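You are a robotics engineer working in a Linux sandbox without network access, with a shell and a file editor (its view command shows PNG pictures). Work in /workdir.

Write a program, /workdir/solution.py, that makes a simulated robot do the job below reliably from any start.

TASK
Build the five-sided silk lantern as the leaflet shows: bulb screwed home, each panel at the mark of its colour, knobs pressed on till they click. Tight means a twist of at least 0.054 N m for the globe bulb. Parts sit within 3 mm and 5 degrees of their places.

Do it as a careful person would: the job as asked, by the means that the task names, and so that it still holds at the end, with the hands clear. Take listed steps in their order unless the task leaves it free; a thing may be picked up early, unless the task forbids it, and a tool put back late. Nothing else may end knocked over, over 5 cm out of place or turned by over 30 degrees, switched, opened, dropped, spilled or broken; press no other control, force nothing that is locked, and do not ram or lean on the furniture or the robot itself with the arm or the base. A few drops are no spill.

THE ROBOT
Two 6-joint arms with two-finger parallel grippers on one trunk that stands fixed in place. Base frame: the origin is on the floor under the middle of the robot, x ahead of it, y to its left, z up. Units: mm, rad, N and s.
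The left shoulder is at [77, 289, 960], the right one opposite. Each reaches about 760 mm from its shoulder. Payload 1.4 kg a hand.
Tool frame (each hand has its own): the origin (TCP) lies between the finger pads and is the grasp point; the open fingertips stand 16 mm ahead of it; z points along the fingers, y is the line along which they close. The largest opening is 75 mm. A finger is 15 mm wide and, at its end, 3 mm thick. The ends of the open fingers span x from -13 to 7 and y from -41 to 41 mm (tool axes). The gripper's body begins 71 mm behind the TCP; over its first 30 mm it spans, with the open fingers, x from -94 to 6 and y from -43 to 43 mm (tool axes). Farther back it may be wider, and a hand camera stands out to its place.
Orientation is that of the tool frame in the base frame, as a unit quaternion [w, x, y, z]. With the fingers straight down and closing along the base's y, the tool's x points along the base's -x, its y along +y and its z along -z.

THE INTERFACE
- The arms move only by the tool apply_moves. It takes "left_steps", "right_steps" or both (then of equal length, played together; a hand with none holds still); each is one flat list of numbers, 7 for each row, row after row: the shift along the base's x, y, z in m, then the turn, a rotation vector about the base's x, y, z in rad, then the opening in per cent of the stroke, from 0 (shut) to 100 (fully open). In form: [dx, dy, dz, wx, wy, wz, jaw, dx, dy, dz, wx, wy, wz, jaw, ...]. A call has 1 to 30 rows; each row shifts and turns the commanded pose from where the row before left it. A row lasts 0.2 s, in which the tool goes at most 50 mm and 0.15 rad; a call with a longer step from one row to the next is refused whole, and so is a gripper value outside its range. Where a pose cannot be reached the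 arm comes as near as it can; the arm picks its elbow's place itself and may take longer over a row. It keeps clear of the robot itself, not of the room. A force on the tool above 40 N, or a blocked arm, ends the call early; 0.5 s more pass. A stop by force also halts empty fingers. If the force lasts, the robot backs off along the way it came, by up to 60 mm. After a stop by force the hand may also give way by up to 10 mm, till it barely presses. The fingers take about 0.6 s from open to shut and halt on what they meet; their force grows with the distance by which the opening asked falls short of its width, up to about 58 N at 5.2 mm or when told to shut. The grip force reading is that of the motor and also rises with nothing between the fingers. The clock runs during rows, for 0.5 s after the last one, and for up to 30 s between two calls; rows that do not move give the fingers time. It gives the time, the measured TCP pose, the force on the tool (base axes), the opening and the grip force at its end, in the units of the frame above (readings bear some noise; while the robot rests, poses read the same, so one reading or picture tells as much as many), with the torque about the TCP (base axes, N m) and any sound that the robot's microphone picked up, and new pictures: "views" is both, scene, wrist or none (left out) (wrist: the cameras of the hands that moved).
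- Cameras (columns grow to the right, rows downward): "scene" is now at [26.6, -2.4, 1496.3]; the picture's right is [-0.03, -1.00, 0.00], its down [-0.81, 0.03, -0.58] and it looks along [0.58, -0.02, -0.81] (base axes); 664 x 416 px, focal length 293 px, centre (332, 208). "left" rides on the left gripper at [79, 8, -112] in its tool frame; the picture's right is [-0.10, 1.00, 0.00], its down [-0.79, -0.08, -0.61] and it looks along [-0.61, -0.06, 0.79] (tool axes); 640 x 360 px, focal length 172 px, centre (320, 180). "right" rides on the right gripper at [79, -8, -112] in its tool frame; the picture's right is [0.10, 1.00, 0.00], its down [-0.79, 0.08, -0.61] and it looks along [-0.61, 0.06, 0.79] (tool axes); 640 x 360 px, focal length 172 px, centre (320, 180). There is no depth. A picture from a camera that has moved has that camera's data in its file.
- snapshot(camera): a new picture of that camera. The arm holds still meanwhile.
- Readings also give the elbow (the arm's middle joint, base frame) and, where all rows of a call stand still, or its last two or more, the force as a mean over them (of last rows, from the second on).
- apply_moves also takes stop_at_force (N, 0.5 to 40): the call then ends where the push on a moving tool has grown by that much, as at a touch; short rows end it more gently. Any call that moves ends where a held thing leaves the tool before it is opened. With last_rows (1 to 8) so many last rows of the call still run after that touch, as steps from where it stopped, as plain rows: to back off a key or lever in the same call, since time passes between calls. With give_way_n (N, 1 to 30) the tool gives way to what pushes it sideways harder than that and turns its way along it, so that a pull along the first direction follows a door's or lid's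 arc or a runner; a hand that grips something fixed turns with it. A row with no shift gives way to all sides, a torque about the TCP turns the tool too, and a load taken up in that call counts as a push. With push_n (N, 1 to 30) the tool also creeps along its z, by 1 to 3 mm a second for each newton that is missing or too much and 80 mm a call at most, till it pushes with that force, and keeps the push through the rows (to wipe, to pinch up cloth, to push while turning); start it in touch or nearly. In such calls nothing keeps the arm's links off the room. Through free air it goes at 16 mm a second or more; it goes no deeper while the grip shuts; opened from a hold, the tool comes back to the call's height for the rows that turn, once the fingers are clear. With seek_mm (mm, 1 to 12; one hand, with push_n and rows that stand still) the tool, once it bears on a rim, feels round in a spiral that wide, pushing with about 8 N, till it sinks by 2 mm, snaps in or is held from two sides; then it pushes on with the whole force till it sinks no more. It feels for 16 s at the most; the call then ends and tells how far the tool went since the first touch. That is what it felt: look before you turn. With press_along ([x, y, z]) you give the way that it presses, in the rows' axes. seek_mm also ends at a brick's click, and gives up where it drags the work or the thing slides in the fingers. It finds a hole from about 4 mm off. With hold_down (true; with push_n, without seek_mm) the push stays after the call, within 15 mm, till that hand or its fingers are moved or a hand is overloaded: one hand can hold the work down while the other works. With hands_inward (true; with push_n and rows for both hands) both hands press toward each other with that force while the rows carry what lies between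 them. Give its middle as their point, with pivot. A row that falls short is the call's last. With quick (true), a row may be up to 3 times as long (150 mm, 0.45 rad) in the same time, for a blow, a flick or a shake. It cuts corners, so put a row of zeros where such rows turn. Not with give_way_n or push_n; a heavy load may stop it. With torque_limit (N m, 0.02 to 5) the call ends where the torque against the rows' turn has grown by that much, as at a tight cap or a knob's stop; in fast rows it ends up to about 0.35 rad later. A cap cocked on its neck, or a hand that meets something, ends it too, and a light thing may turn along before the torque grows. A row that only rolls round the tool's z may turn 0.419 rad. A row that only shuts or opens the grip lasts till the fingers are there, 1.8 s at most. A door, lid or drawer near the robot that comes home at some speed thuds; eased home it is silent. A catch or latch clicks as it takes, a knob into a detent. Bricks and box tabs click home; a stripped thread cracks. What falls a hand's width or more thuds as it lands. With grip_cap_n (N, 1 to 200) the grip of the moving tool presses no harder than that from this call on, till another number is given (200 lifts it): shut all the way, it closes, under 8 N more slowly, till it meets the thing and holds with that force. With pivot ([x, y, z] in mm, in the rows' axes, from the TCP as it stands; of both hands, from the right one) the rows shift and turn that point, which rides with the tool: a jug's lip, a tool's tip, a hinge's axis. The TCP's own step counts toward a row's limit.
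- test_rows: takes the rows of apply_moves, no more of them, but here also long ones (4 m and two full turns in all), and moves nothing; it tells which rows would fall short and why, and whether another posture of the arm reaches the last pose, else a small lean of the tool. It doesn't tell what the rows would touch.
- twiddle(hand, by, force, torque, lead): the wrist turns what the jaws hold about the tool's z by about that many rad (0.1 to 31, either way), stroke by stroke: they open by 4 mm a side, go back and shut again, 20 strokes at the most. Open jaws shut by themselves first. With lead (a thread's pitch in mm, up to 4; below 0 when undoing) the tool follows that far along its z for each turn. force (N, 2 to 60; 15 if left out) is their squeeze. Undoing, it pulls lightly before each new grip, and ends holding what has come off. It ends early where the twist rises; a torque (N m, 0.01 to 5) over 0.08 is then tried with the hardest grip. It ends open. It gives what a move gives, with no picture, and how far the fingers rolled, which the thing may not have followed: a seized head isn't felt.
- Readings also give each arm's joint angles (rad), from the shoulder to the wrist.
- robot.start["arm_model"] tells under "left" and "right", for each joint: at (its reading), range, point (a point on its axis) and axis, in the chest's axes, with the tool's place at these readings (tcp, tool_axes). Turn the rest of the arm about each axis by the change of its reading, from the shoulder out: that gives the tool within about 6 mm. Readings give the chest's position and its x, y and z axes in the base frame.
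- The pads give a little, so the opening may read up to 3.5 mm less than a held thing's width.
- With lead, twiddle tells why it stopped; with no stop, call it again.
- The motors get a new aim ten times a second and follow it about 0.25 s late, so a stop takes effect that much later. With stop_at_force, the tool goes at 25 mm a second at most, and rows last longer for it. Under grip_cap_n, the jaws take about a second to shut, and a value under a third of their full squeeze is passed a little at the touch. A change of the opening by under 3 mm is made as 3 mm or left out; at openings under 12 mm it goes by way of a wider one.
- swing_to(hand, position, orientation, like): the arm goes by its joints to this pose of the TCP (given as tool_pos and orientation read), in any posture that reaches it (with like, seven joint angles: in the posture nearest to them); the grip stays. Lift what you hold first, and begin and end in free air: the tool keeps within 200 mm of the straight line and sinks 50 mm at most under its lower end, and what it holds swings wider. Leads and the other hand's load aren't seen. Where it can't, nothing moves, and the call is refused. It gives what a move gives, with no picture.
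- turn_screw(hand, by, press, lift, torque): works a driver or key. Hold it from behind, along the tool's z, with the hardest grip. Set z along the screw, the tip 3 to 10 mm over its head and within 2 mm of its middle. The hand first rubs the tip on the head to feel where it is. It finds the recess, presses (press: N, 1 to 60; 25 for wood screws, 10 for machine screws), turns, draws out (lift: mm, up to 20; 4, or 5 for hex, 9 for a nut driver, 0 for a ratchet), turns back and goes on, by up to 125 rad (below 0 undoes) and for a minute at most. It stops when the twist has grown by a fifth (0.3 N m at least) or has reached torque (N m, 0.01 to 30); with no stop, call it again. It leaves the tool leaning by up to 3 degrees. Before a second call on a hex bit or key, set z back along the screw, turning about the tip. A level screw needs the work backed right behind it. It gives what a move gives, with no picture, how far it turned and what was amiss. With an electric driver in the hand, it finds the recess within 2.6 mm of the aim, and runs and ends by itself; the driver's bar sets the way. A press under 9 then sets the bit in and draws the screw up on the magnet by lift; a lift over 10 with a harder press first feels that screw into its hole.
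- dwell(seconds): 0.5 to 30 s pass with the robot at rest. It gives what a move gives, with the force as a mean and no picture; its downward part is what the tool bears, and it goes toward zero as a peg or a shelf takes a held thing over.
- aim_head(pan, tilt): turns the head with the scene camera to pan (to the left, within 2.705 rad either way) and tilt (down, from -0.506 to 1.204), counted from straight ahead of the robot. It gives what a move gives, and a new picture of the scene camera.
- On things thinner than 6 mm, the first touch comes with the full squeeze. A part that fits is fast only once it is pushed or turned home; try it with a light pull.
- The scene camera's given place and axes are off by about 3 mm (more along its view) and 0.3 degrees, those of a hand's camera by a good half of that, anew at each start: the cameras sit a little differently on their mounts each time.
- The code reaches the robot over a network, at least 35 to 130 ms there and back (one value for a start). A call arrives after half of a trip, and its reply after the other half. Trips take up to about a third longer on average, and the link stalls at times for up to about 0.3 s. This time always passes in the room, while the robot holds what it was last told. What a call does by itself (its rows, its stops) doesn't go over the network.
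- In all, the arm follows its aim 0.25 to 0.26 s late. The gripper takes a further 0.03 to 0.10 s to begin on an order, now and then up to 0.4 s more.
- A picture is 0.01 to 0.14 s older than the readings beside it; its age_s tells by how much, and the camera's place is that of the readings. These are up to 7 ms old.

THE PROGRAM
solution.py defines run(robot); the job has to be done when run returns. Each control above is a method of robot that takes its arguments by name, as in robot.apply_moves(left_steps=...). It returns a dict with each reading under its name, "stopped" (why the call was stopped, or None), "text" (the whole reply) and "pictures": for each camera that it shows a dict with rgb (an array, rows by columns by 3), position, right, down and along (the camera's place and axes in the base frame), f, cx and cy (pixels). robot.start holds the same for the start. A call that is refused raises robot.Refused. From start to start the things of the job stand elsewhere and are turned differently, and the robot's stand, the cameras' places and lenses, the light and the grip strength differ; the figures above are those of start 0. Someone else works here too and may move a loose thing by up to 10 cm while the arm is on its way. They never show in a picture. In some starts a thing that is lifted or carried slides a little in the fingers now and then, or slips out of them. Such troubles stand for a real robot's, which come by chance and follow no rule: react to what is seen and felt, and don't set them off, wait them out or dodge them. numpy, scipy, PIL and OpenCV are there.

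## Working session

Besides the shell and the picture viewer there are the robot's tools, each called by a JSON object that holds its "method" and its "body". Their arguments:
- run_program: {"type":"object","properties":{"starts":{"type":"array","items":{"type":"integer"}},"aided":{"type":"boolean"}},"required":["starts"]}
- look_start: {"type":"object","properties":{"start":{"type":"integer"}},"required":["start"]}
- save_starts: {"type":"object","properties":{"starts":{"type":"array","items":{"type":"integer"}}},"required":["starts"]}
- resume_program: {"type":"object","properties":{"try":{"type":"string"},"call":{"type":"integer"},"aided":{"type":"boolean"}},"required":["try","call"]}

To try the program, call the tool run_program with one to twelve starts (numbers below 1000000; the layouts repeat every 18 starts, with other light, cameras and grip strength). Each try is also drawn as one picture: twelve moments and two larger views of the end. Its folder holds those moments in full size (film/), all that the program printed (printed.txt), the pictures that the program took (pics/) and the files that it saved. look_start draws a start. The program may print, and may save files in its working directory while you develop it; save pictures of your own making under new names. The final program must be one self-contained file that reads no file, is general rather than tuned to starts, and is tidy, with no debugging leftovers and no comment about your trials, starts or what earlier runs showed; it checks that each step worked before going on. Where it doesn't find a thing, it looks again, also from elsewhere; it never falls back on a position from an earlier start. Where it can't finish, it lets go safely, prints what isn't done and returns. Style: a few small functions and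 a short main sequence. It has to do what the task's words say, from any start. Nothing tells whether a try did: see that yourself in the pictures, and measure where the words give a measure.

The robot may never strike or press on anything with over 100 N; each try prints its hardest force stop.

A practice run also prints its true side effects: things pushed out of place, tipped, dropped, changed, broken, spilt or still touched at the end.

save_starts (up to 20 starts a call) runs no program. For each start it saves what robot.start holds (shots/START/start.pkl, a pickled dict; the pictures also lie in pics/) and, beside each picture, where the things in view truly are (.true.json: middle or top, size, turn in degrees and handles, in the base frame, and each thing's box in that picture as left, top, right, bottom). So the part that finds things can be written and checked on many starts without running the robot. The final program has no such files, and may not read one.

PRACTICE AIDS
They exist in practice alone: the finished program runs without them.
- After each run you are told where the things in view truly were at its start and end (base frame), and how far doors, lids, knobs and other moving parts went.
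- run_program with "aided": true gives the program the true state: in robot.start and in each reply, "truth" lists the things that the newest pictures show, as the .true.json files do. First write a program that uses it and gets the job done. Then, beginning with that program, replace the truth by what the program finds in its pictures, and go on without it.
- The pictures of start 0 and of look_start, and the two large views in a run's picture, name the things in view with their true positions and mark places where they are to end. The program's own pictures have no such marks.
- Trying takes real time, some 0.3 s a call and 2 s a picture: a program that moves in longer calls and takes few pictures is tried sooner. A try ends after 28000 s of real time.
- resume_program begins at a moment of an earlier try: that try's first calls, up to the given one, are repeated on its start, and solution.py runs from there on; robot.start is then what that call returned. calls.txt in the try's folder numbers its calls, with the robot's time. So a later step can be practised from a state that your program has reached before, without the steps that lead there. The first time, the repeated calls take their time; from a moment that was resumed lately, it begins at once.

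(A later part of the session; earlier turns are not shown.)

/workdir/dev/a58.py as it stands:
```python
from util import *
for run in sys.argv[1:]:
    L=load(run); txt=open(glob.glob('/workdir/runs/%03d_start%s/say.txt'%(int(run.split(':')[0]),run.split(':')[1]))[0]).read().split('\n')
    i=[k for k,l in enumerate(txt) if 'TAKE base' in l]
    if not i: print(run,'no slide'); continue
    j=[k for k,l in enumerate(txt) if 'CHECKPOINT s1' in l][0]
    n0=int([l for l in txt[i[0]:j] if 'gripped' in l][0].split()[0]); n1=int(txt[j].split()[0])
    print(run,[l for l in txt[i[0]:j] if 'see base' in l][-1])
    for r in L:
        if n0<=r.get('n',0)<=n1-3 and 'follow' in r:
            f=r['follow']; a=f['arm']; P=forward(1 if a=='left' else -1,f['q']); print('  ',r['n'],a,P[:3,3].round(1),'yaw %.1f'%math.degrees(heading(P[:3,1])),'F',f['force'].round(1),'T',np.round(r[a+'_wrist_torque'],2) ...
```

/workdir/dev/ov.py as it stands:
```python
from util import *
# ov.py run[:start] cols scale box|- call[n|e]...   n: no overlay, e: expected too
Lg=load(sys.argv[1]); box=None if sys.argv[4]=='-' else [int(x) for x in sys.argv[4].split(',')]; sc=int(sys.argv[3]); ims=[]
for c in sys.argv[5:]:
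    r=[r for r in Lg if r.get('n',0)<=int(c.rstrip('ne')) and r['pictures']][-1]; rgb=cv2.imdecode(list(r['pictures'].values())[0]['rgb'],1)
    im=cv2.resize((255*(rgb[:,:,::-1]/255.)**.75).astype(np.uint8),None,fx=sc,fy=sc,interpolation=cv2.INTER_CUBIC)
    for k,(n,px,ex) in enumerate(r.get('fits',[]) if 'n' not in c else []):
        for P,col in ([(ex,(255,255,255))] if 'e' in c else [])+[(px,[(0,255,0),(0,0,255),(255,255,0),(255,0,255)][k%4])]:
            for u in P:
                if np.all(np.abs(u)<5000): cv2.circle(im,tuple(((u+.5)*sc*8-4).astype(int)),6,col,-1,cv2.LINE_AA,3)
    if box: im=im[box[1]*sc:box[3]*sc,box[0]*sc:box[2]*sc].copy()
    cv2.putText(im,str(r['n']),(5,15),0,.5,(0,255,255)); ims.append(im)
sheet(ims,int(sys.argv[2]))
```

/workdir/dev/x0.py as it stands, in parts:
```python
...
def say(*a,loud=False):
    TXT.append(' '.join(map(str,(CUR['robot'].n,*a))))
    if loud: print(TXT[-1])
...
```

View /workdir/tmp/a.png

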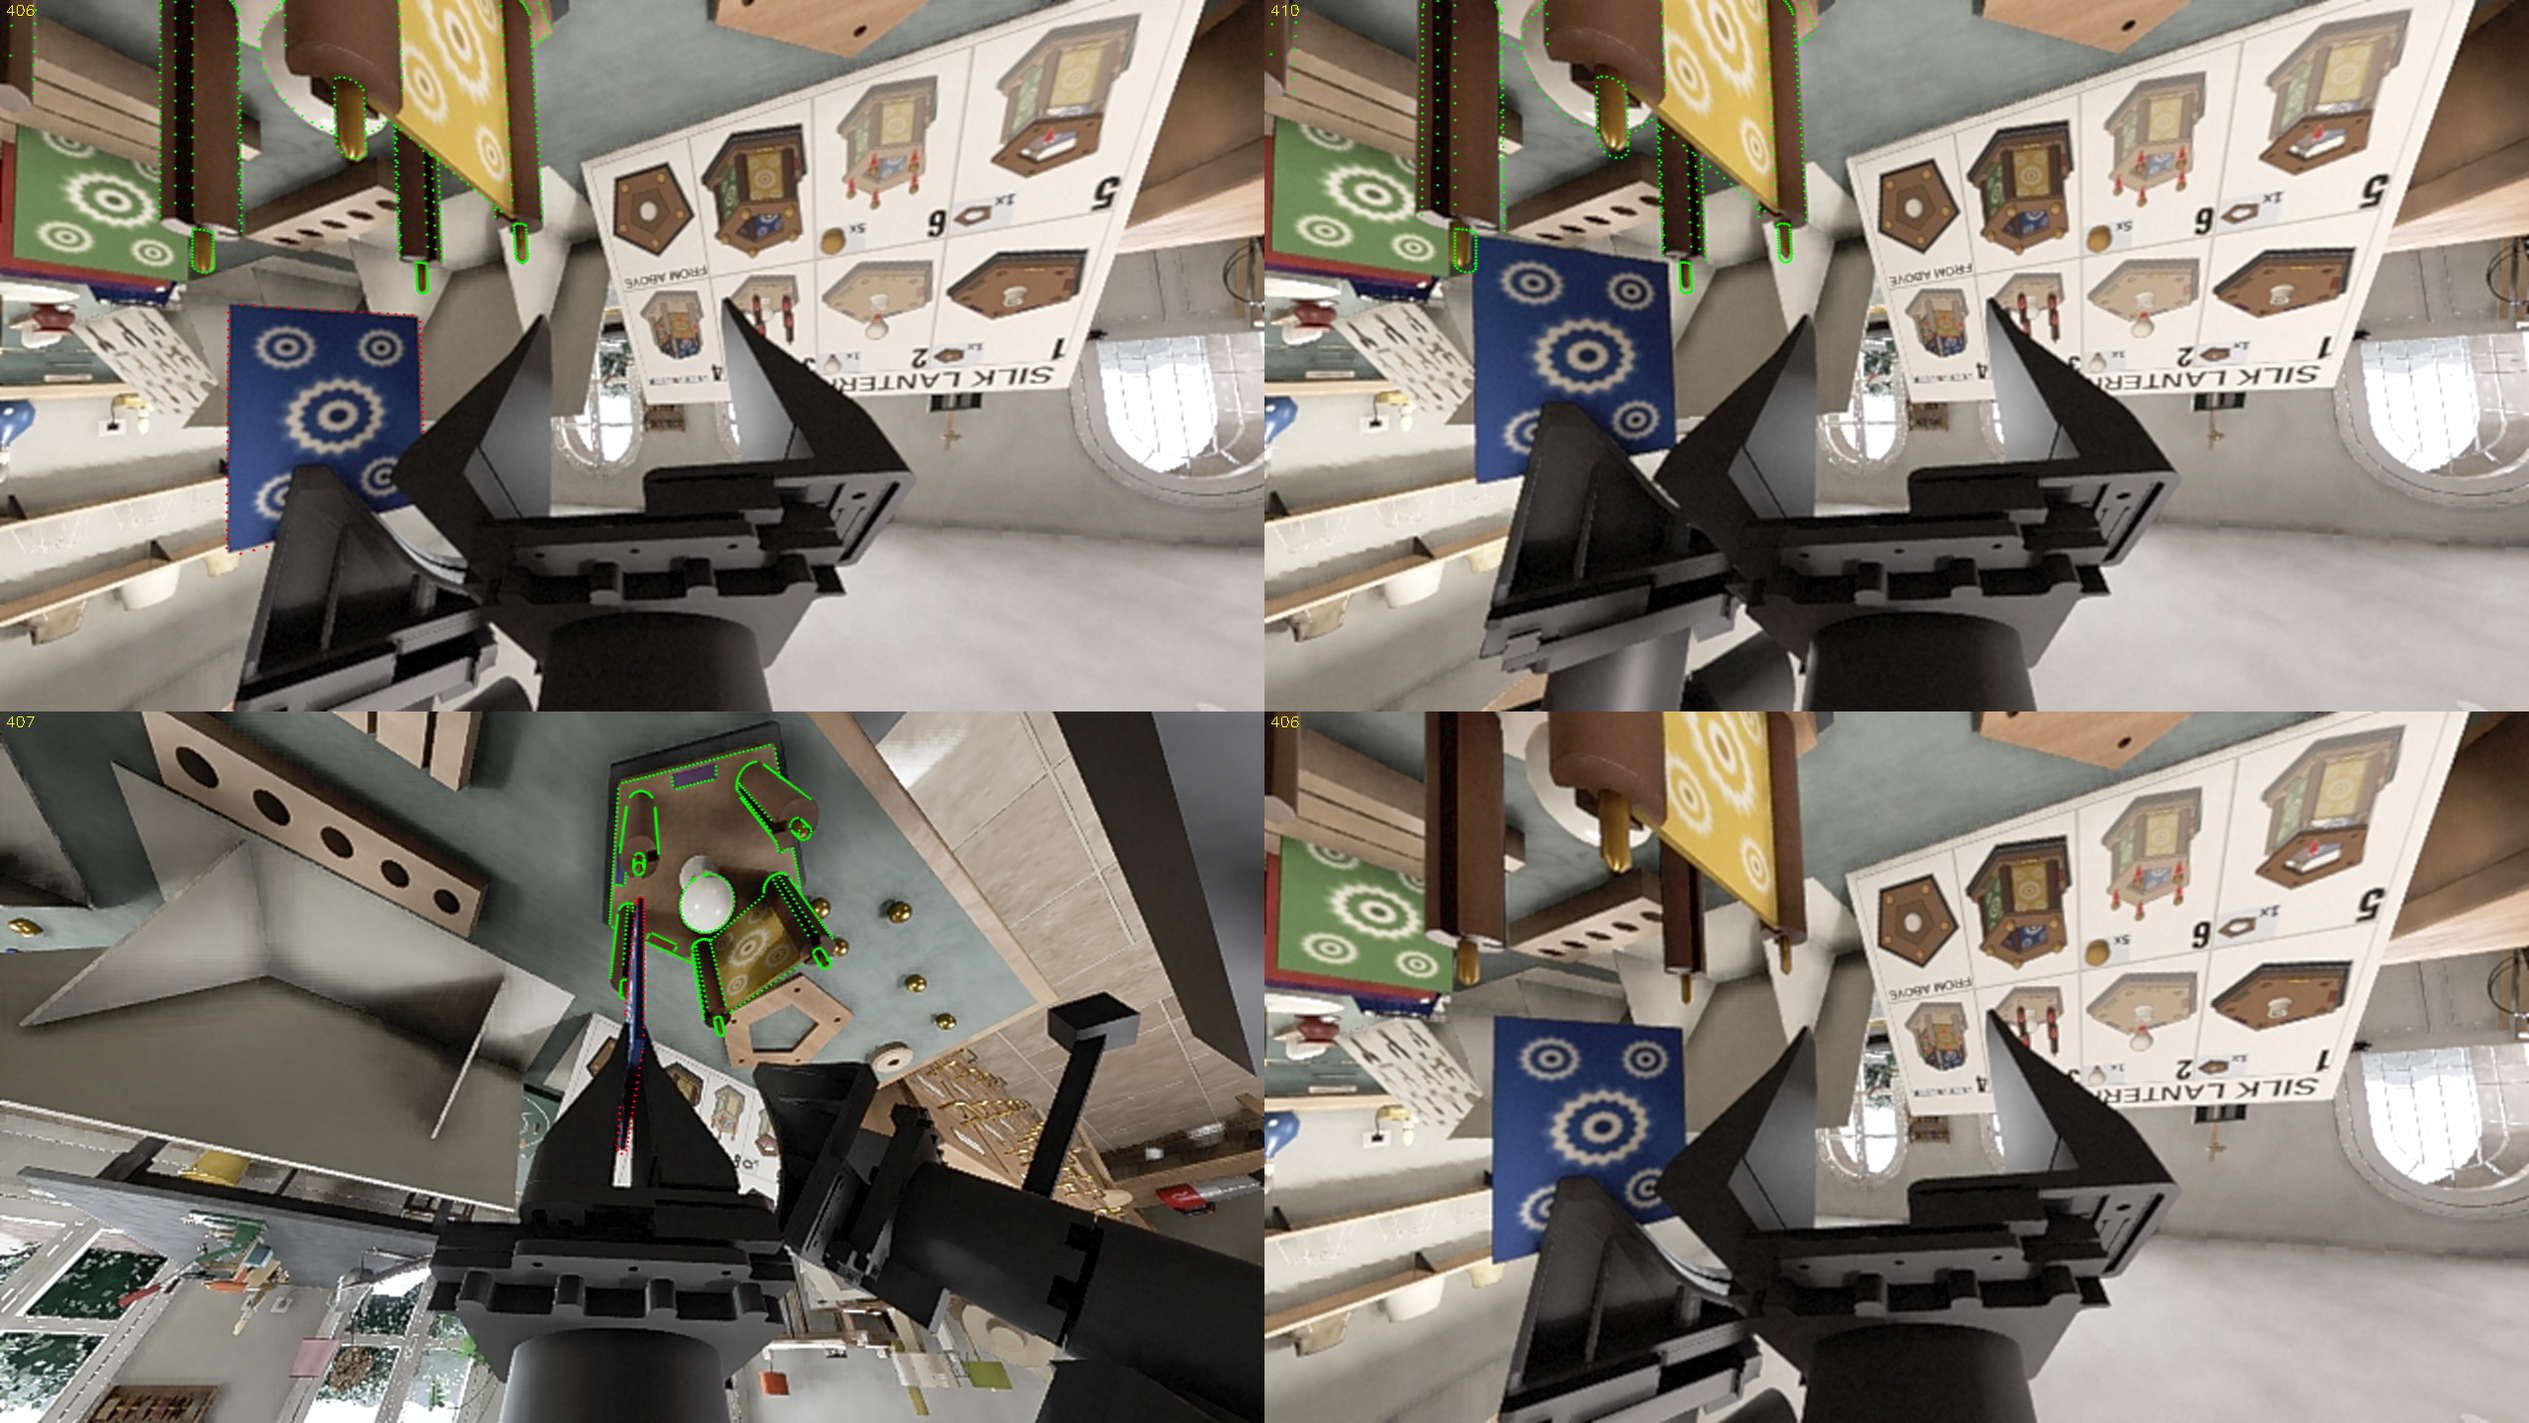

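```bash
cd /workdir/dev; python ov.py 35:1 3 2 100,0,540,300 410 412 418 419 450 451
```

```text
(no output)
```

View /workdir/tmp/a.png

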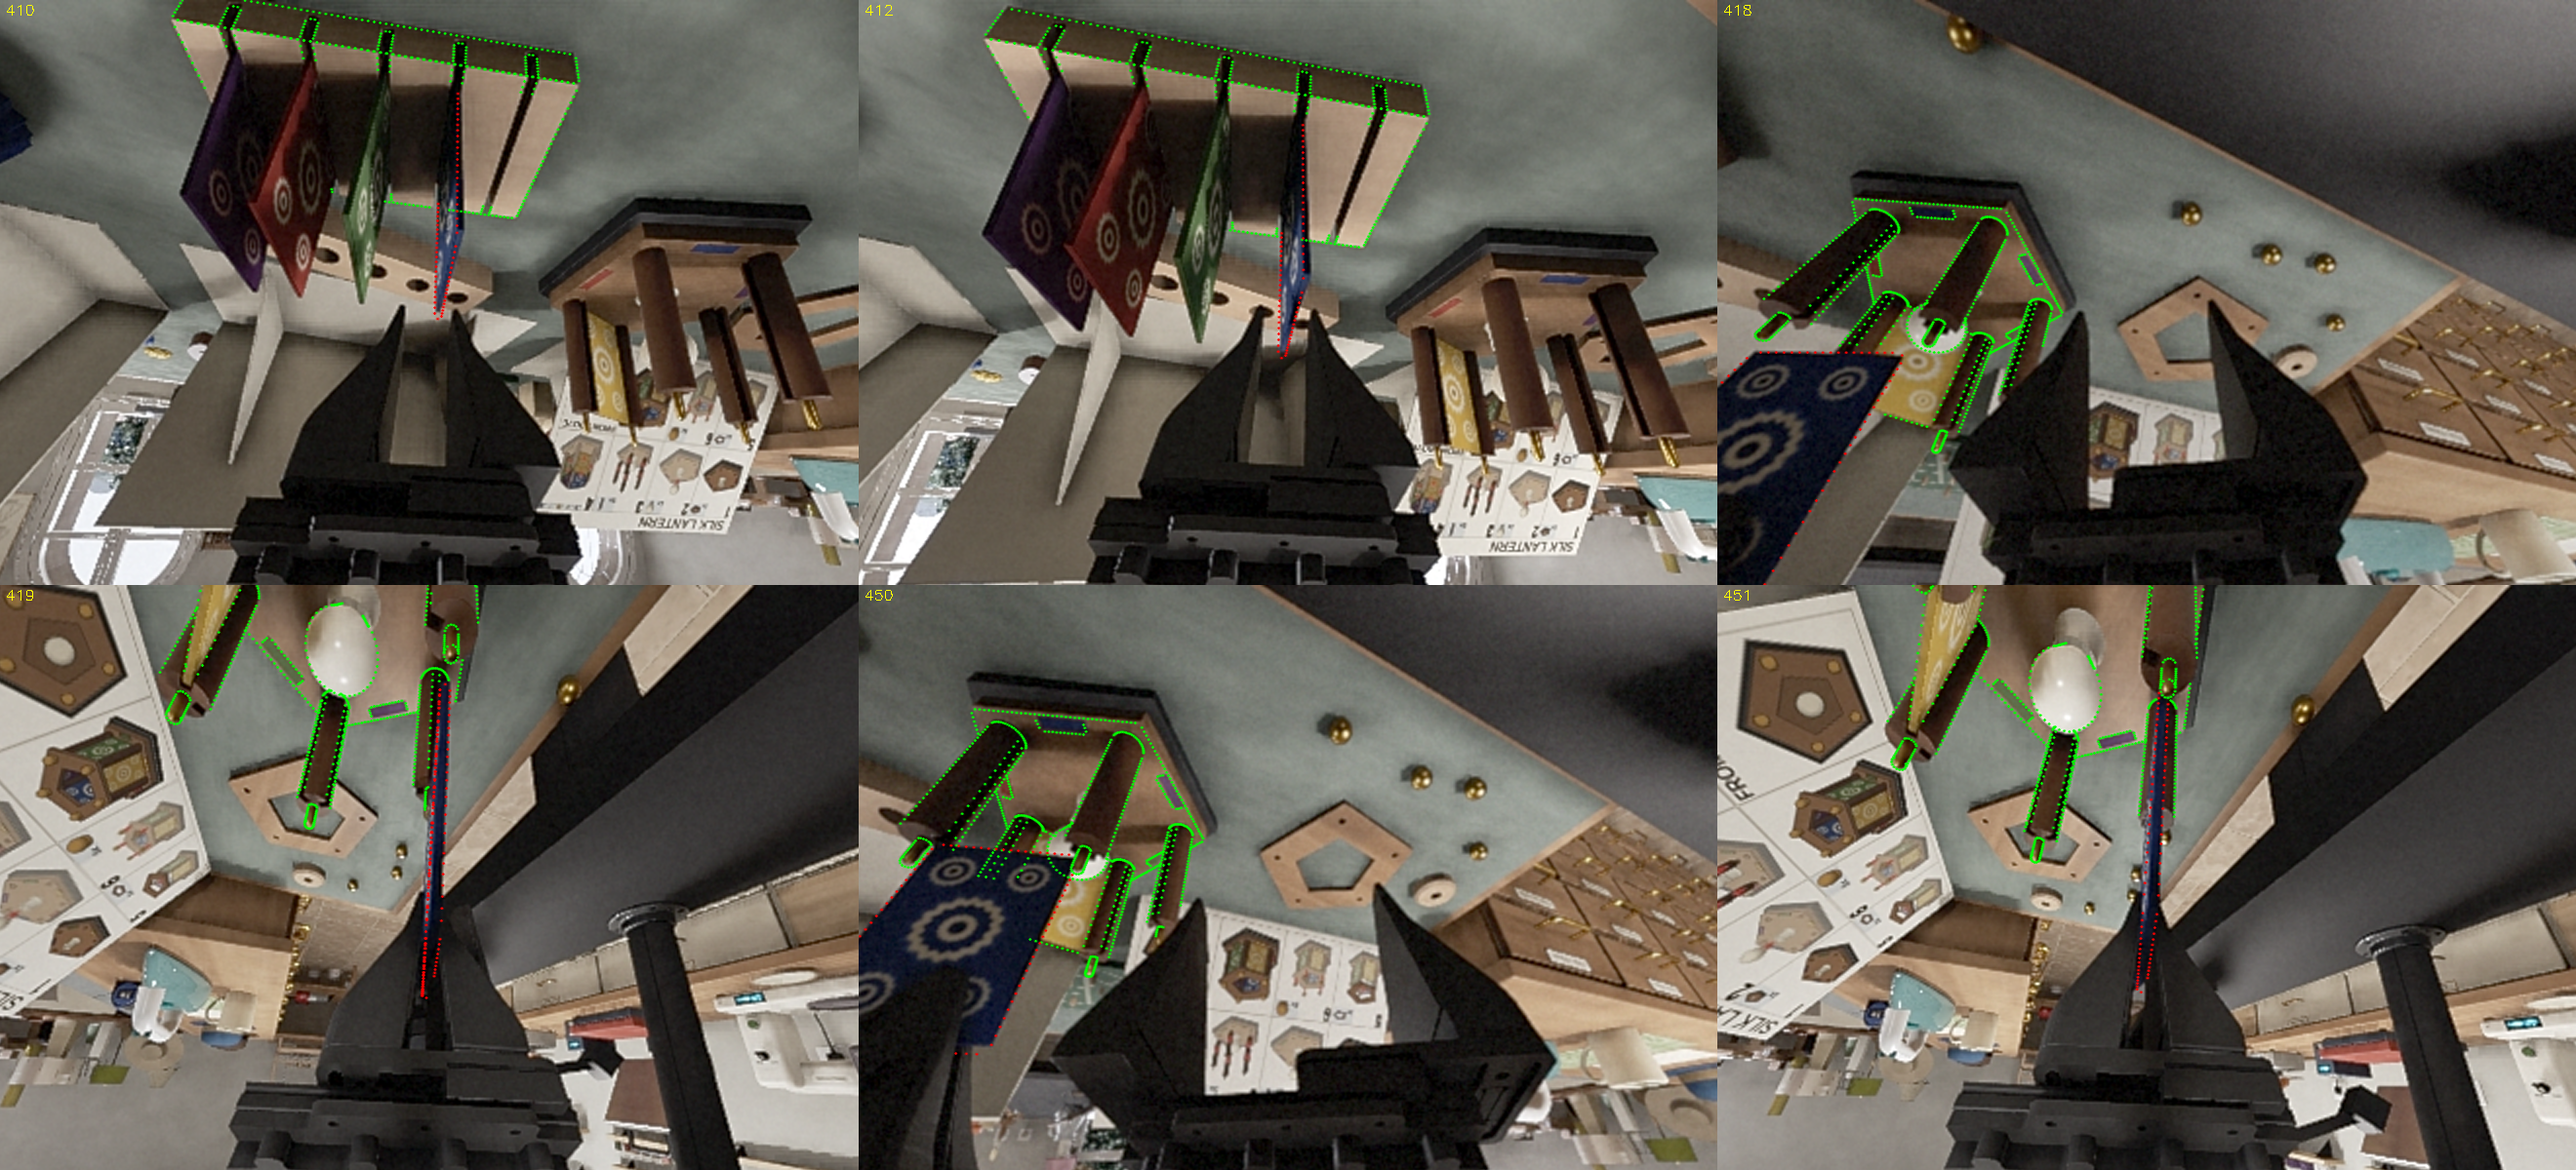

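```bash
cd /workdir; cat > dev/st.py <<'E'
import sys,glob,re
# st.py run: per-part summary
for d in sorted(glob.glob('/workdir/runs/%03d_start*'%int(sys.argv[1])),key=lambda d:int(d.split('start')[1])):
    out=[]; cur=None
    for l in open(d+'/say.txt'):
        w=l.split()
        if len(w)<2: continue
        if w[1]=='TAKE': cur=[(w[2][:2] if w[3]!='panel' else w[2][0].upper())+('L' if 'left' in w else ''),0,'']; out.append(cur)
        elif cur is None: continue
        elif w[1]=='dip' and prev=='settle': cur[1]+=1
        elif w[1]=='STIR': cur[2]+='s'
        elif w[1]=='witness': cur[2]+='w'
        elif w[1]=='SETBACK': cur[2]+='!(%s@%s)'%(l.split('SETBACK')[1].split('[')[0].strip()[:50],w[0])
        elif w[1] in('ALL',): cur[2]+=' DONE'
        prev=w[1]
    print(d.split('start')[1]+':',' '.join('%s%s%s'%(a,b or '',c) for a,b,c in out),'| calls',l.split()[0])
E
python dev/st.py 34; python dev/st.py 35; grep -h -A0 'truth post' runs/035_start*/say.txt | awk 'NR%5==0' | cut -c1-250;  sed -n '/CHECKPOINT s4/,/CHECKPOINT s6/p' runs/035_start6/say.txt | cut -c1-150
```

```text
1: ba buL2 po1 po1 po1 po1 po1 Y!(the left arm was stopped: stopped in row 21 (left @328)!(the left arm was stopped: stopped in row 26 (left @337)!(the right arm was stopped: out of reach@343)!(the right arm was stopped: out of reach@349) | calls 349
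2: ba bu1 po1 po1 po1 po1 po1 Y1w B1wss G1w!(no grasp takes the red panel to its place@359)!(no grasp takes the red panel to its place@361)!(no grasp takes the red panel to its place@363)!(no grasp takes the red panel to its place@365) | calls 365
6: ba buL2 po2 po1 po1 po1 po2 Y!(no way for the left arm@329)!(no way for the left arm@333)!(no way for the left arm@337)!(no way for the left arm@341) | calls 341
1: ba ba ba ba buL2 po1 po1 po1 po1 po2 Y1w B4w!(the blue panel slipped@419)w!(the base is not where it was@432)w!(the base is not where it was@497)!(the right arm was stopped: out of reach@505) | calls 505
2: ba ba ba ba bu1 po2 po1 po1 po2 po1 Y1w Bw!(the base is not where it was@410)w!(the base is not where it was@425)w!(the base is not where it was@440)w!(the base is not where it was@455) | calls 455
6: ba buL1 po5 po2 po1 po1s po2 Y1w!(the base is not where it was@380)w B1w!(the blue panel is not where it was@445) B2w!(the blue panel is not where it was@494) B1w!(the blue panel is not where it was@528) B!(the right arm was stopped: stopped in row 1 (right@541) | calls 541
287    truth post [-57.9 -43.1 92.0] y-141 t0; post [21.9 -68.7 92.0] y-71 t0; post [-59.1 41.6 92.0] y144 t0;
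--
277    truth post [-57.3 42.0 92.0] y144 t0; post [22.7 67.8 92.0] y71 t0; post [-58.1 -42.2 92.0] y-145 t0;
--
284    truth post [-58.5 -41.9 92.0] y-145 t0; post [-58.2 42.6 92.0] y144 t0; post [21.9 -67.9 92.0] y-72 t0;
209 CHECKPOINT s4
209 TAKE post right cost 0.2 lean 10 10 [446.2 -396.6 756.8]
211     r see post rack 371/0.70 [-0.6 2.6 1.4 -0.2 0.3 0.7] 
211     r see post 81/0.70 [-0.4 -1.8 -0.0 -2.1 0.3 -0.1] 
217     r see post rack 358/0.72 [-1.5 1.1 -0.2 -0.1 0.3 -0.2] 
217     r see post 72/0.63 [0.2 -0.9 -0.1 -0.1 -0.2 -0.0] 
220   gripped 21.6 [-0.3 0.0 0.3 0.0 -0.0 0.0] F [-0.9 0.5 1.1]
222     r held post 74/0.52 [0.7 0.7 -0.3 -0.1 0.6 0.0] 
224     r see base 365/0.84 [1.9 -6.0 -1.3 -0.2 -0.1 -0.1] 
224     r held post 65/0.46 [0.2 0.1 0.2 -0.1 0.2 0.0] BAD
226    glide [-1.0 -0.7 20.0 0.2 -0.0 0.1] F [0.0 0.1 0.6] o 21.6
227     r see base 315/0.82 [-0.5 -0.9 -1.0 -0.1 0.1 -0.1] 
227     r held post 74/0.53 [-0.2 0.1 -0.6 0.0 0.5 -0.0] 
231    settle [2.3 2.2 20.1 0.3 -0.2 -0.0] F [0.3 -0.4 0.0] o 21.6
232    dip [0.9 1.0 15.8 -0.2 0.3 -0.0] F [-1.5 -1.5 3.8] o 21.6
233    dip [1.0 1.0 15.7 -0.2 0.3 -0.0] F [-1.3 -0.8 4.2] o 21.6
234    dip [1.4 2.0 16.0 -0.4 0.1 -0.1] F [1.3 0.9 -0.1] o 21.6
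241    settle [1.4 1.1 16.2 -0.4 0.3 -0.0] F [-0.6 0.2 -0.8] o 21.6
242    dip [0.1 -0.0 12.3 -0.7 0.7 0.0] F [-0.2 -0.3 0.8] o 21.6
243    dip [-0.3 -0.0 6.4 -1.1 1.0 0.0] F [-0.3 0.1 0.1] o 21.6
244    glide [0.3 -0.2 1.5 0.3 -0.2 -0.0] F [1.4 0.8 3.0] o 21.6
245    bear [-0.3 -0.3 1.0 0.3 -0.1 0.0] F [0.8 1.5 4.8] o 21.6
246    bear [0.3 -0.3 1.4 0.3 -0.2 -0.0] F [0.4 0.8 2.4] o 21.6
249     r see base 402/0.75 [1.0 -0.5 2.2 0.1 -0.3 -0.0] 
249     r see post 74/0.61 [-0.4 0.3 -0.6 0.5 -0.0 0.0] 
249    truth post [-58.5 -41.9 92.0] y-145 t0; post [-58.2 42.6 92.0] y144 t0;
250 CHECKPOINT s5
250 TAKE post right cost 0.1 lean 0 0 [440.9 -437.9 756.9]
252     r see post rack 297/0.71 [-4.2 -0.2 -2.6 -0.2 0.3 0.7] 
252     r see post 70/0.68 [2.8 2.7 -0.0 1.6 -1.5 0.4] 
258     r see post rack 290/0.70 [-1.6 -4.2 1.2 -0.1 -0.2 -0.6] 
258     r see post 65/0.63 [1.4 1.1 -0.1 -0.6 0.1 0.1] 
264   gripped 21.8 [-1.3 -0.0 -0.2 0.0 -0.1 0.0] F [-0.3 -0.3 2.1]
266     r held post 89/0.71 [1.9 0.8 4.7 -0.1 1.7 0.2] 
268     r see base 316/0.69 [-5.2 9.4 0.8 0.6 0.0 -0.3] 
268     r held post 74/0.60 [-0.7 0.2 0.1 0.1 -0.3 -0.0] 
271    glide [0.1 0.4 20.1 -0.1 -0.1 0.1] F [0.7 -0.7 0.6] o 21.8
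272     r see base 279/0.68 [-0.9 0.8 -1.0 0.1 0.2 0.2] 
272     r held post 70/0.57 [1.5 -0.2 0.3 0.1 0.9 0.1] 
276    settle [0.2 -1.9 17.7 0.0 -0.0 0.0] F [-0.5 1.3 -0.5] o 21.8
277    dip [-0.8 1.2 10.8 1.1 0.3 0.0] F [-1.0 0.3 -0.1] o 21.8
278    dip [-0.6 1.3 4.6 1.6 0.3 0.0] F [-0.6 0.1 0.8] o 21.8
279    glide [-1.1 0.0 -2.6 -0.0 0.1 -0.1] F [1.2 -2.1 0.4] o 21.8
280    bear [-1.8 0.0 -3.3 -0.1 0.2 -0.0] F [0.7 -2.0 3.2] o 21.8
281    bear [-1.1 0.2 -2.9 -0.1 0.0 -0.0] F [0.4 -0.8 -0.1] o 21.8
284     r see base 372/0.65 [0.3 -0.4 1.2 -0.1 0.1 -0.1] 
284     r see post 64/0.58 [-0.4 -0.4 -0.0 0.2 0.2 0.1] 
284    truth post [-58.5 -41.9 92.0] y-145 t0; post [-58.2 42.6 92.0] y144 t0; post [21.9 -67.9 92.0] y-72 t0;
285 CHECKPOINT s6
```

```bash
cd /workdir; for s in 1 2; do sed -n '/CHECKPOINT s0/,/CHECKPOINT s1/p' runs/035_start$s/say.txt | cut -c1-150; done; cd dev; python a58.py 35:1 35:2 | cut -c1-150
```

```text
11 CHECKPOINT s0
11 ['green', 'purple', 'blue', 'red', 'yellow'] ['panel', 'panel', 'panel', 'panel', 'panel']
11 TAKE base right cost 0.0 lean 0 0 [386.6 -119.7 740.7]
13     r see base 271/0.92 [-0.5 1.2 0.7 -0.1 -0.0 0.2] 
16     r see base 265/0.91 [-0.1 0.4 0.0 0.0 0.0 0.1] 
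19   gripped 32.2 [-0.1 -0.0 -0.9 0.0 -0.1 -0.0] F [0.4 0.1 2.2]
25     r see base 273/0.92 [-1.7 -0.2 0.5 0.1 0.1 -5.3] 
25 TAKE base right cost 0.0 lean 0 0 [375.0 -118.4 740.0]
27     r see base 278/0.92 [-0.5 -0.8 -0.1 -0.1 0.1 0.1] 
31     r see base 265/0.91 [0.2 -0.2 0.2 -0.0 -0.0 -0.0] 
33   gripped 31.8 [-0.3 -0.0 0.6 0.0 -0.0 -0.0] F [0.6 0.1 3.0]
39     r see base 274/0.92 [-1.6 -0.8 0.2 0.1 0.1 -5.3] 
39 TAKE base right cost 0.0 lean 0 0 [373.4 -116.7 740.0]
41     r see base 279/0.92 [0.4 -0.6 -0.4 -0.0 -0.1 0.1] 
44     r see base 268/0.91 [-0.1 -0.0 0.0 0.0 -0.0 -0.0] 
49   gripped 32.2 [0.0 -0.0 -1.1 -0.0 -0.0 -0.0] F [0.5 0.2 2.8]
55     r see base 275/0.92 [-1.2 -1.0 0.0 0.1 0.1 -5.3] 
55 TAKE base right cost 0.0 lean 0 0 [369.7 -115.4 740.0]
57     r see base 280/0.92 [0.2 -0.2 -0.2 -0.0 -0.0 0.1] 
60     r see base 267/0.91 [-0.1 -0.4 0.0 -0.0 -0.0 0.1] 
65   gripped 32.3 [0.6 -0.0 -1.7 0.0 0.1 -0.0] F [-0.3 0.1 2.0]
71     r see base 268/0.91 [-1.0 -0.8 0.0 0.1 0.1 -5.0] 
71    truth base [10.1 -0.0 30.0] y-90 t0;
72 CHECKPOINT s1
11 CHECKPOINT s0
11 ['red', 'yellow', 'green', 'purple', 'blue'] ['panel', 'panel', 'panel', 'panel', 'panel']
11 TAKE base right cost 0.0 lean 0 0 [387.5 -172.5 740.0]
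13     r see base 264/0.89 [-0.7 0.9 -0.3 -0.1 0.2 0.1] 
16     r see base 254/0.88 [-0.4 1.1 0.2 0.1 0.0 0.1] 
18   gripped 32.4 [-0.3 -0.0 -0.4 0.0 -0.1 -0.0] F [0.8 0.1 3.6]
24     r see base 290/0.98 [-2.2 1.6 0.6 0.3 -0.1 18.2] 
24 TAKE base right cost 0.0 lean 0 0 [374.4 -165.0 740.0]
26     r see base 290/0.94 [-0.2 0.6 -0.9 -0.0 -0.0 0.0] 
29     r see base 279/0.94 [0.8 0.1 -0.1 -0.1 -0.2 0.2] 
32   gripped 32.0 [-0.3 -0.0 -2.2 -0.0 -0.0 -0.0] F [0.0 -1.2 3.2]
38     r see base 272/0.92 [-0.6 1.9 -0.0 0.1 -0.1 7.0] 
38 TAKE base right cost 0.0 lean 0 0 [367.7 -160.7 740.0]
40     r see base 290/0.94 [-1.4 -0.9 -0.1 -0.1 0.2 0.0] 
43     r see base 283/0.95 [0.2 -0.0 -0.3 -0.0 -0.0 0.0] 
45   gripped 31.8 [-0.3 -0.0 -0.3 0.0 -0.2 -0.0] F [0.8 0.2 4.1]
51     r see base 261/0.89 [-0.1 1.0 0.5 0.1 -0.1 6.3] 
51 TAKE base right cost 0.0 lean 0 0 [365.7 -159.3 740.0]
53     r see base 295/0.95 [-0.6 -0.3 -0.2 -0.0 0.1 0.0] 
57     r see base 280/0.94 [-0.3 -0.0 0.0 -0.0 -0.0 0.0] 
59   gripped 31.6 [0.7 -0.0 0.6 -0.0 -0.2 -0.0] F [0.8 -0.8 3.7]
65     r see base 271/0.90 [-0.7 1.0 0.3 0.1 -0.0 6.0] 
65    truth base [10.1 0.0 30.0] y-90 t0;
66 CHECKPOINT s1
35:1 71     r see base 268/0.91 [-1.0 -0.8 0.0 0.1 0.1 -5.0] 
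   20 right [ 372.5 -120.6  794.7] yaw -164.4 F [ 6.1 -1.6 -5.5] T [-0.06  0.1   0.33] push -6.0 31.0 54.3
   21 right [ 370.7 -120.3  795.4] yaw -165.0 F [ 5.8 -0.3 -5.2] T [-0.06  0.15  0.13] push -6.0 30.9 53.9
   22 right [ 371.8 -119.7  795.2] yaw -165.0 F [ 4.2  1.1 -1.6] T [-0.14  0.32  0.11] push 0.0 30.7 53.8
   24 right [ 366.9 -119.2  852.3] yaw -165.2 F [-0.8 -1.5 -1.3] T [-0.03 -0.01  0.02] push 0.0 55.8 0.1
   26 right [ 375.  -120.8  846.8] yaw -170.6 F [-1.3 -1.5 -0.3] T [0.01 0.   0.05] push 0.0 55.8 0.0
   28 right [ 375.1 -120.   833.2] yaw -170.6 F [0.8 0.8 0. ] T [-0.02  0.    0.02] push 0.0 55.8 0.1
   29 right [ 371.4 -122.3  833. ] yaw -170.4 F [-0.8 -1.1  1. ] T [ 0.02 -0.02 -0.04] push 0.0 55.8 0.0
   30 right [ 373.4 -121.4  832.4] yaw -170.4 F [ 1.8 -0.3  0.9] T [ 0.01  0.04 -0.02] push 0.0 55.8 0.1
   32 right [ 372.7 -121.6  794.1] yaw -170.5 F [0.  1.  1.5] T [0.   0.   0.02] push 0.0 55.8 0.1
   34 right [ 369.1 -119.8  795.5] yaw -165.8 F [ 6.3  1.  -7.1] T [-0.07  0.13 -0.01] push -6.0 30.9 49.4
   35 right [ 368.7 -119.8  795.6] yaw -165.9 F [ 5.9 -0.5 -8.8] T [-0.05  0.1   0.06] push -6.0 30.9 48.6
   36 right [ 369.8 -119.4  794.9] yaw -165.9 F [ 4.3  0.9 -2.1] T [-0.11  0.25  0.07] push 0.0 30.7 49.1
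   38 right [ 363.8 -118.4  853.4] yaw -165.9 F [ 0.3 -0.5 -1.2] T [-0.03  0.01  0.02] push 0.0 55.8 0.1
   40 right [ 371.3 -119.1  847.2] yaw -170.9 F [-1.1 -0.4  0. ] T [ 0.01 -0.02  0.02] push 0.0 55.8 0.0
   42 right [ 370.5 -121.   830.3] yaw -171.6 F [-0.3  0.1  0.1] T [-0.06  0.   -0.03] push 0.0 55.8 0.0
   43 right [ 371.3 -120.7  830.1] yaw -171.2 F [-0.7 -0.7  0.9] T [-0.02  0.01 -0.04] push 0.0 55.8 0.1
   45 right [ 372.7 -119.3  794.2] yaw -171.0 F [-0.2  0.7  1.9] T [-0.01  0.02 -0.02] push 0.0 55.8 0.0
   46 right [ 369.1 -122.1  792.7] yaw -171.2 F [-0.1 -1.   0.8] T [0.03 0.01 0.06] push 0.0 55.8 0.1
   47 right [ 369.4 -121.1  792.4] yaw -171.2 F [ 0.1 -0.4  1.1] T [-0.03  0.01  0.01] push 0.0 55.8 0.1
   48 right [ 371.  -120.3  792.2] yaw -171.1 F [0.4 0.2 0.2] T [-0.03  0.04 -0.01] push 0.0 55.8 0.1
   50 right [ 368.9 -119.8  793.1] yaw -166.1 F [ 5.1  0.  -7.3] T [ 0.    0.12 -0.01] push -6.0 31.4 54.6
   51 right [ 365.3 -119.1  793.5] yaw -165.9 F [ 5.5  0.7 -8.7] T [-0.07  0.03  0.06] push -6.0 31.2 53.9
   52 right [ 366.  -118.6  792.9] yaw -165.9 F [ 4.   0.6 -3.1] T [-0.1   0.26  0.05] push 0.0 31.2 54.3
   54 right [ 363.  -118.1  851.7] yaw -166.1 F [0.  0.9 0.2] T [ 0.03 -0.02  0.01] push 0.0 56.2 0.1
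   56 right [ 370.1 -120.   848.6] yaw -171.1 F [-2.1 -0.6  0.8] T [ 0.03 -0.02  0.03] push 0.0 56.2 0.0
   58 right [ 368.  -120.6  830.8] yaw -171.5 F [ 0.4 -0.1  0.2] T [-0.05  0.02  0.01] push 0.0 56.2 0.0
   59 right [ 367.4 -119.5  830.5] yaw -171.1 F [ 0.5 -0.1  1. ] T [0.   0.03 0.  ] push 0.0 56.2 0.1
   61 right [ 368.  -118.5  794.3] yaw -171.1 F [0.6 0.6 0.1] T [0.   0.03 0.03] push 0.0 56.2 0.1
   62 right [ 364.9 -121.   792.7] yaw -171.0 F [-0.9  0.3 -0.2] T [ 0.05 -0.03 -0.03] push 0.0 56.2 0.0
   63 right [ 365.8 -120.8  791.9] yaw -170.9 F [-1.3 -0.3  1.7] T [-0.03  0.   -0.01] push 0.0 56.2 0.1
   64 right [ 367.7 -119.1  791.6] yaw -170.9 F [-0.7  0.5  0.8] T [-0.02 -0.01 -0.01] push 0.0 56.2 0.1
   66 right [ 365.3 -119.1  792.2] yaw -166.1 F [ 5.3  0.9 -6.5] T [-0.01  0.15 -0.02] push -6.0 31.5 49.8
   67 right [ 364.8 -119.1  792.4] yaw -166.1 F [ 4.8  0.2 -8.2] T [0.02 0.01 0.04] push -6.0 31.5 49.2
   68 right [ 365.4 -118.6  791.9] yaw -166.1 F [ 3.5  0.9 -2.1] T [-0.06  0.1   0.03] push 0.0 31.4 49.7
35:2 65     r see base 271/0.90 [-0.7 1.0 0.3 0.1 -0.0 6.0] 
   19 right [ 365.5 -171.2  799.3] yaw 164.9 F [ 7.4 -3.5 -3.6] T [0.   0.34 0.12] push -6.0 30.0 50.2
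   20 right [ 364.5 -171.   799. ] yaw 164.7 F [ 6.6 -5.4 -2.2] T [0.18 0.4  0.11] push -6.0 30.0 50.0
   21 right [ 366.2 -171.2  798.9] yaw 164.7 F [ 4.8 -1.1  3.4] T [0.18 0.62 0.05] push 0.0 30.0 50.4
   23 right [ 357.2 -169.2  853.3] yaw 164.4 F [ 0.1  0.1 -1.3] T [ 0.05 -0.04  0.02] push 0.0 56.0 0.1
   25 right [ 368.  -171.1  851.4] yaw 62.8 F [-1.9 -0.3  0.2] T [-0.02 -0.03  0.05] push 0.0 56.0 0.0
   27 right [ 365.4 -171.4  831.9] yaw 62.2 F [-0.5  0.3 -0.6] T [-0.02  0.05  0.02] push 0.0 56.0 0.1
   28 right [ 368.4 -170.4  831. ] yaw 62.4 F [-1.2  0.   0.4] T [ 0.02  0.03 -0.03] push 0.0 56.0 0.1
   30 right [ 367.3 -170.4  793.7] yaw 62.6 F [-0.1 -0.3  0.9] T [ 0.    0.02 -0.01] push 0.0 56.0 0.0
   31 right [ 367.8 -170.   792.9] yaw 62.6 F [-0.6 -0.4  0.6] T [0.02 0.02 0.01] push 0.0 56.0 0.1
   33 right [ 356.  -163.6  794.7] yaw 45.9 F [ 4.1 -3.  -3.7] T [-0.01  0.04  0.44] push -6.0 31.2 45.7
   34 right [ 355.5 -163.5  794.5] yaw 45.9 F [ 5.7 -3.  -0.1] T [-0.19  0.14  0.56] push -6.0 31.2 45.4
   35 right [ 357.1 -163.7  794. ] yaw 46.0 F [ 3.5 -0.4  4.8] T [-0.19  0.28  0.2 ] push 0.0 31.2 46.2
   37 right [ 348.7 -162.5  848.9] yaw 45.8 F [-0.9 -1.7 -0.5] T [ 0.01 -0.02  0.03] push 0.0 56.0 0.1
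   39 right [ 361.1 -165.7  849. ] yaw 52.6 F [-0.9 -0.1  0.3] T [-0.06  0.    0.02] push 0.0 56.0 0.0
   41 right [ 357.7 -165.5  832.3] yaw 53.0 F [ 1.2 -0.4  0.6] T [0.   0.03 0.02] push 0.0 56.0 0.1
   42 right [ 360.5 -164.9  831.5] yaw 52.9 F [-0.3 -0.5  0.4] T [0.01 0.03 0.04] push 0.0 56.0 0.1
   44 right [ 359.8 -165.6  794.4] yaw 52.9 F [-0.5 -0.1  1.2] T [-0.01 -0.01 -0.01] push 0.0 56.0 0.0
   46 right [ 353.7 -162.1  795.4] yaw 44.8 F [ 5.2 -2.8 -6.5] T [-0.09  0.05  0.28] push -6.0 30.8 46.3
   47 right [ 353.2 -162.1  795.1] yaw 44.9 F [ 4.8 -3.9 -1.2] T [-0.06  0.01  0.3 ] push -6.0 30.8 45.6
   48 right [ 354.7 -162.2  794.5] yaw 44.9 F [ 2.9 -0.9  3.9] T [-0.23  0.27  0.18] push 0.0 30.8 45.8
   50 right [ 345.3 -162.6  849.7] yaw 44.7 F [-0.9 -0.2 -1.3] T [ 0.03 -0.01  0.04] push 0.0 56.0 0.1
   52 right [ 359.6 -165.   850.5] yaw 50.5 F [-1.2 -0.8 -0.4] T [-0.02 -0.04 -0.03] push 0.0 56.0 0.0
   54 right [ 356.3 -165.9  831.5] yaw 51.0 F [ 0.3 -0.5  0.1] T [-0.01  0.03 -0.03] push 0.0 56.0 0.0
   55 right [ 358.5 -164.8  830.8] yaw 51.0 F [0.4 0.2 0.7] T [-0.06  0.    0.03] push 0.0 56.0 0.0
   56 right [ 357.4 -164.6  829.7] yaw 51.0 F [ 0.8 -0.7  0.8] T [0.05 0.04 0.04] push 0.0 56.0 0.2
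   58 right [ 357.9 -164.2  795.5] yaw 51.0 F [-0.7 -0.5  0.5] T [0.02 0.02 0.02] push 0.0 56.0 0.1
   60 right [ 354.4 -162.4  795.4] yaw 45.1 F [ 5.4 -2.  -5.5] T [-0.07  0.15  0.27] push -6.0 30.8 50.7
   61 right [ 353.9 -162.3  795.2] yaw 45.1 F [ 3.  -5.  -1.7] T [ 0.01 -0.01  0.32] push -6.0 30.8 50.8
   62 right [ 355.3 -162.6  794.7] yaw 45.1 F [ 2.9 -1.3  3.5] T [-0.11  0.24  0.12] push 0.0 30.8 51.1
```

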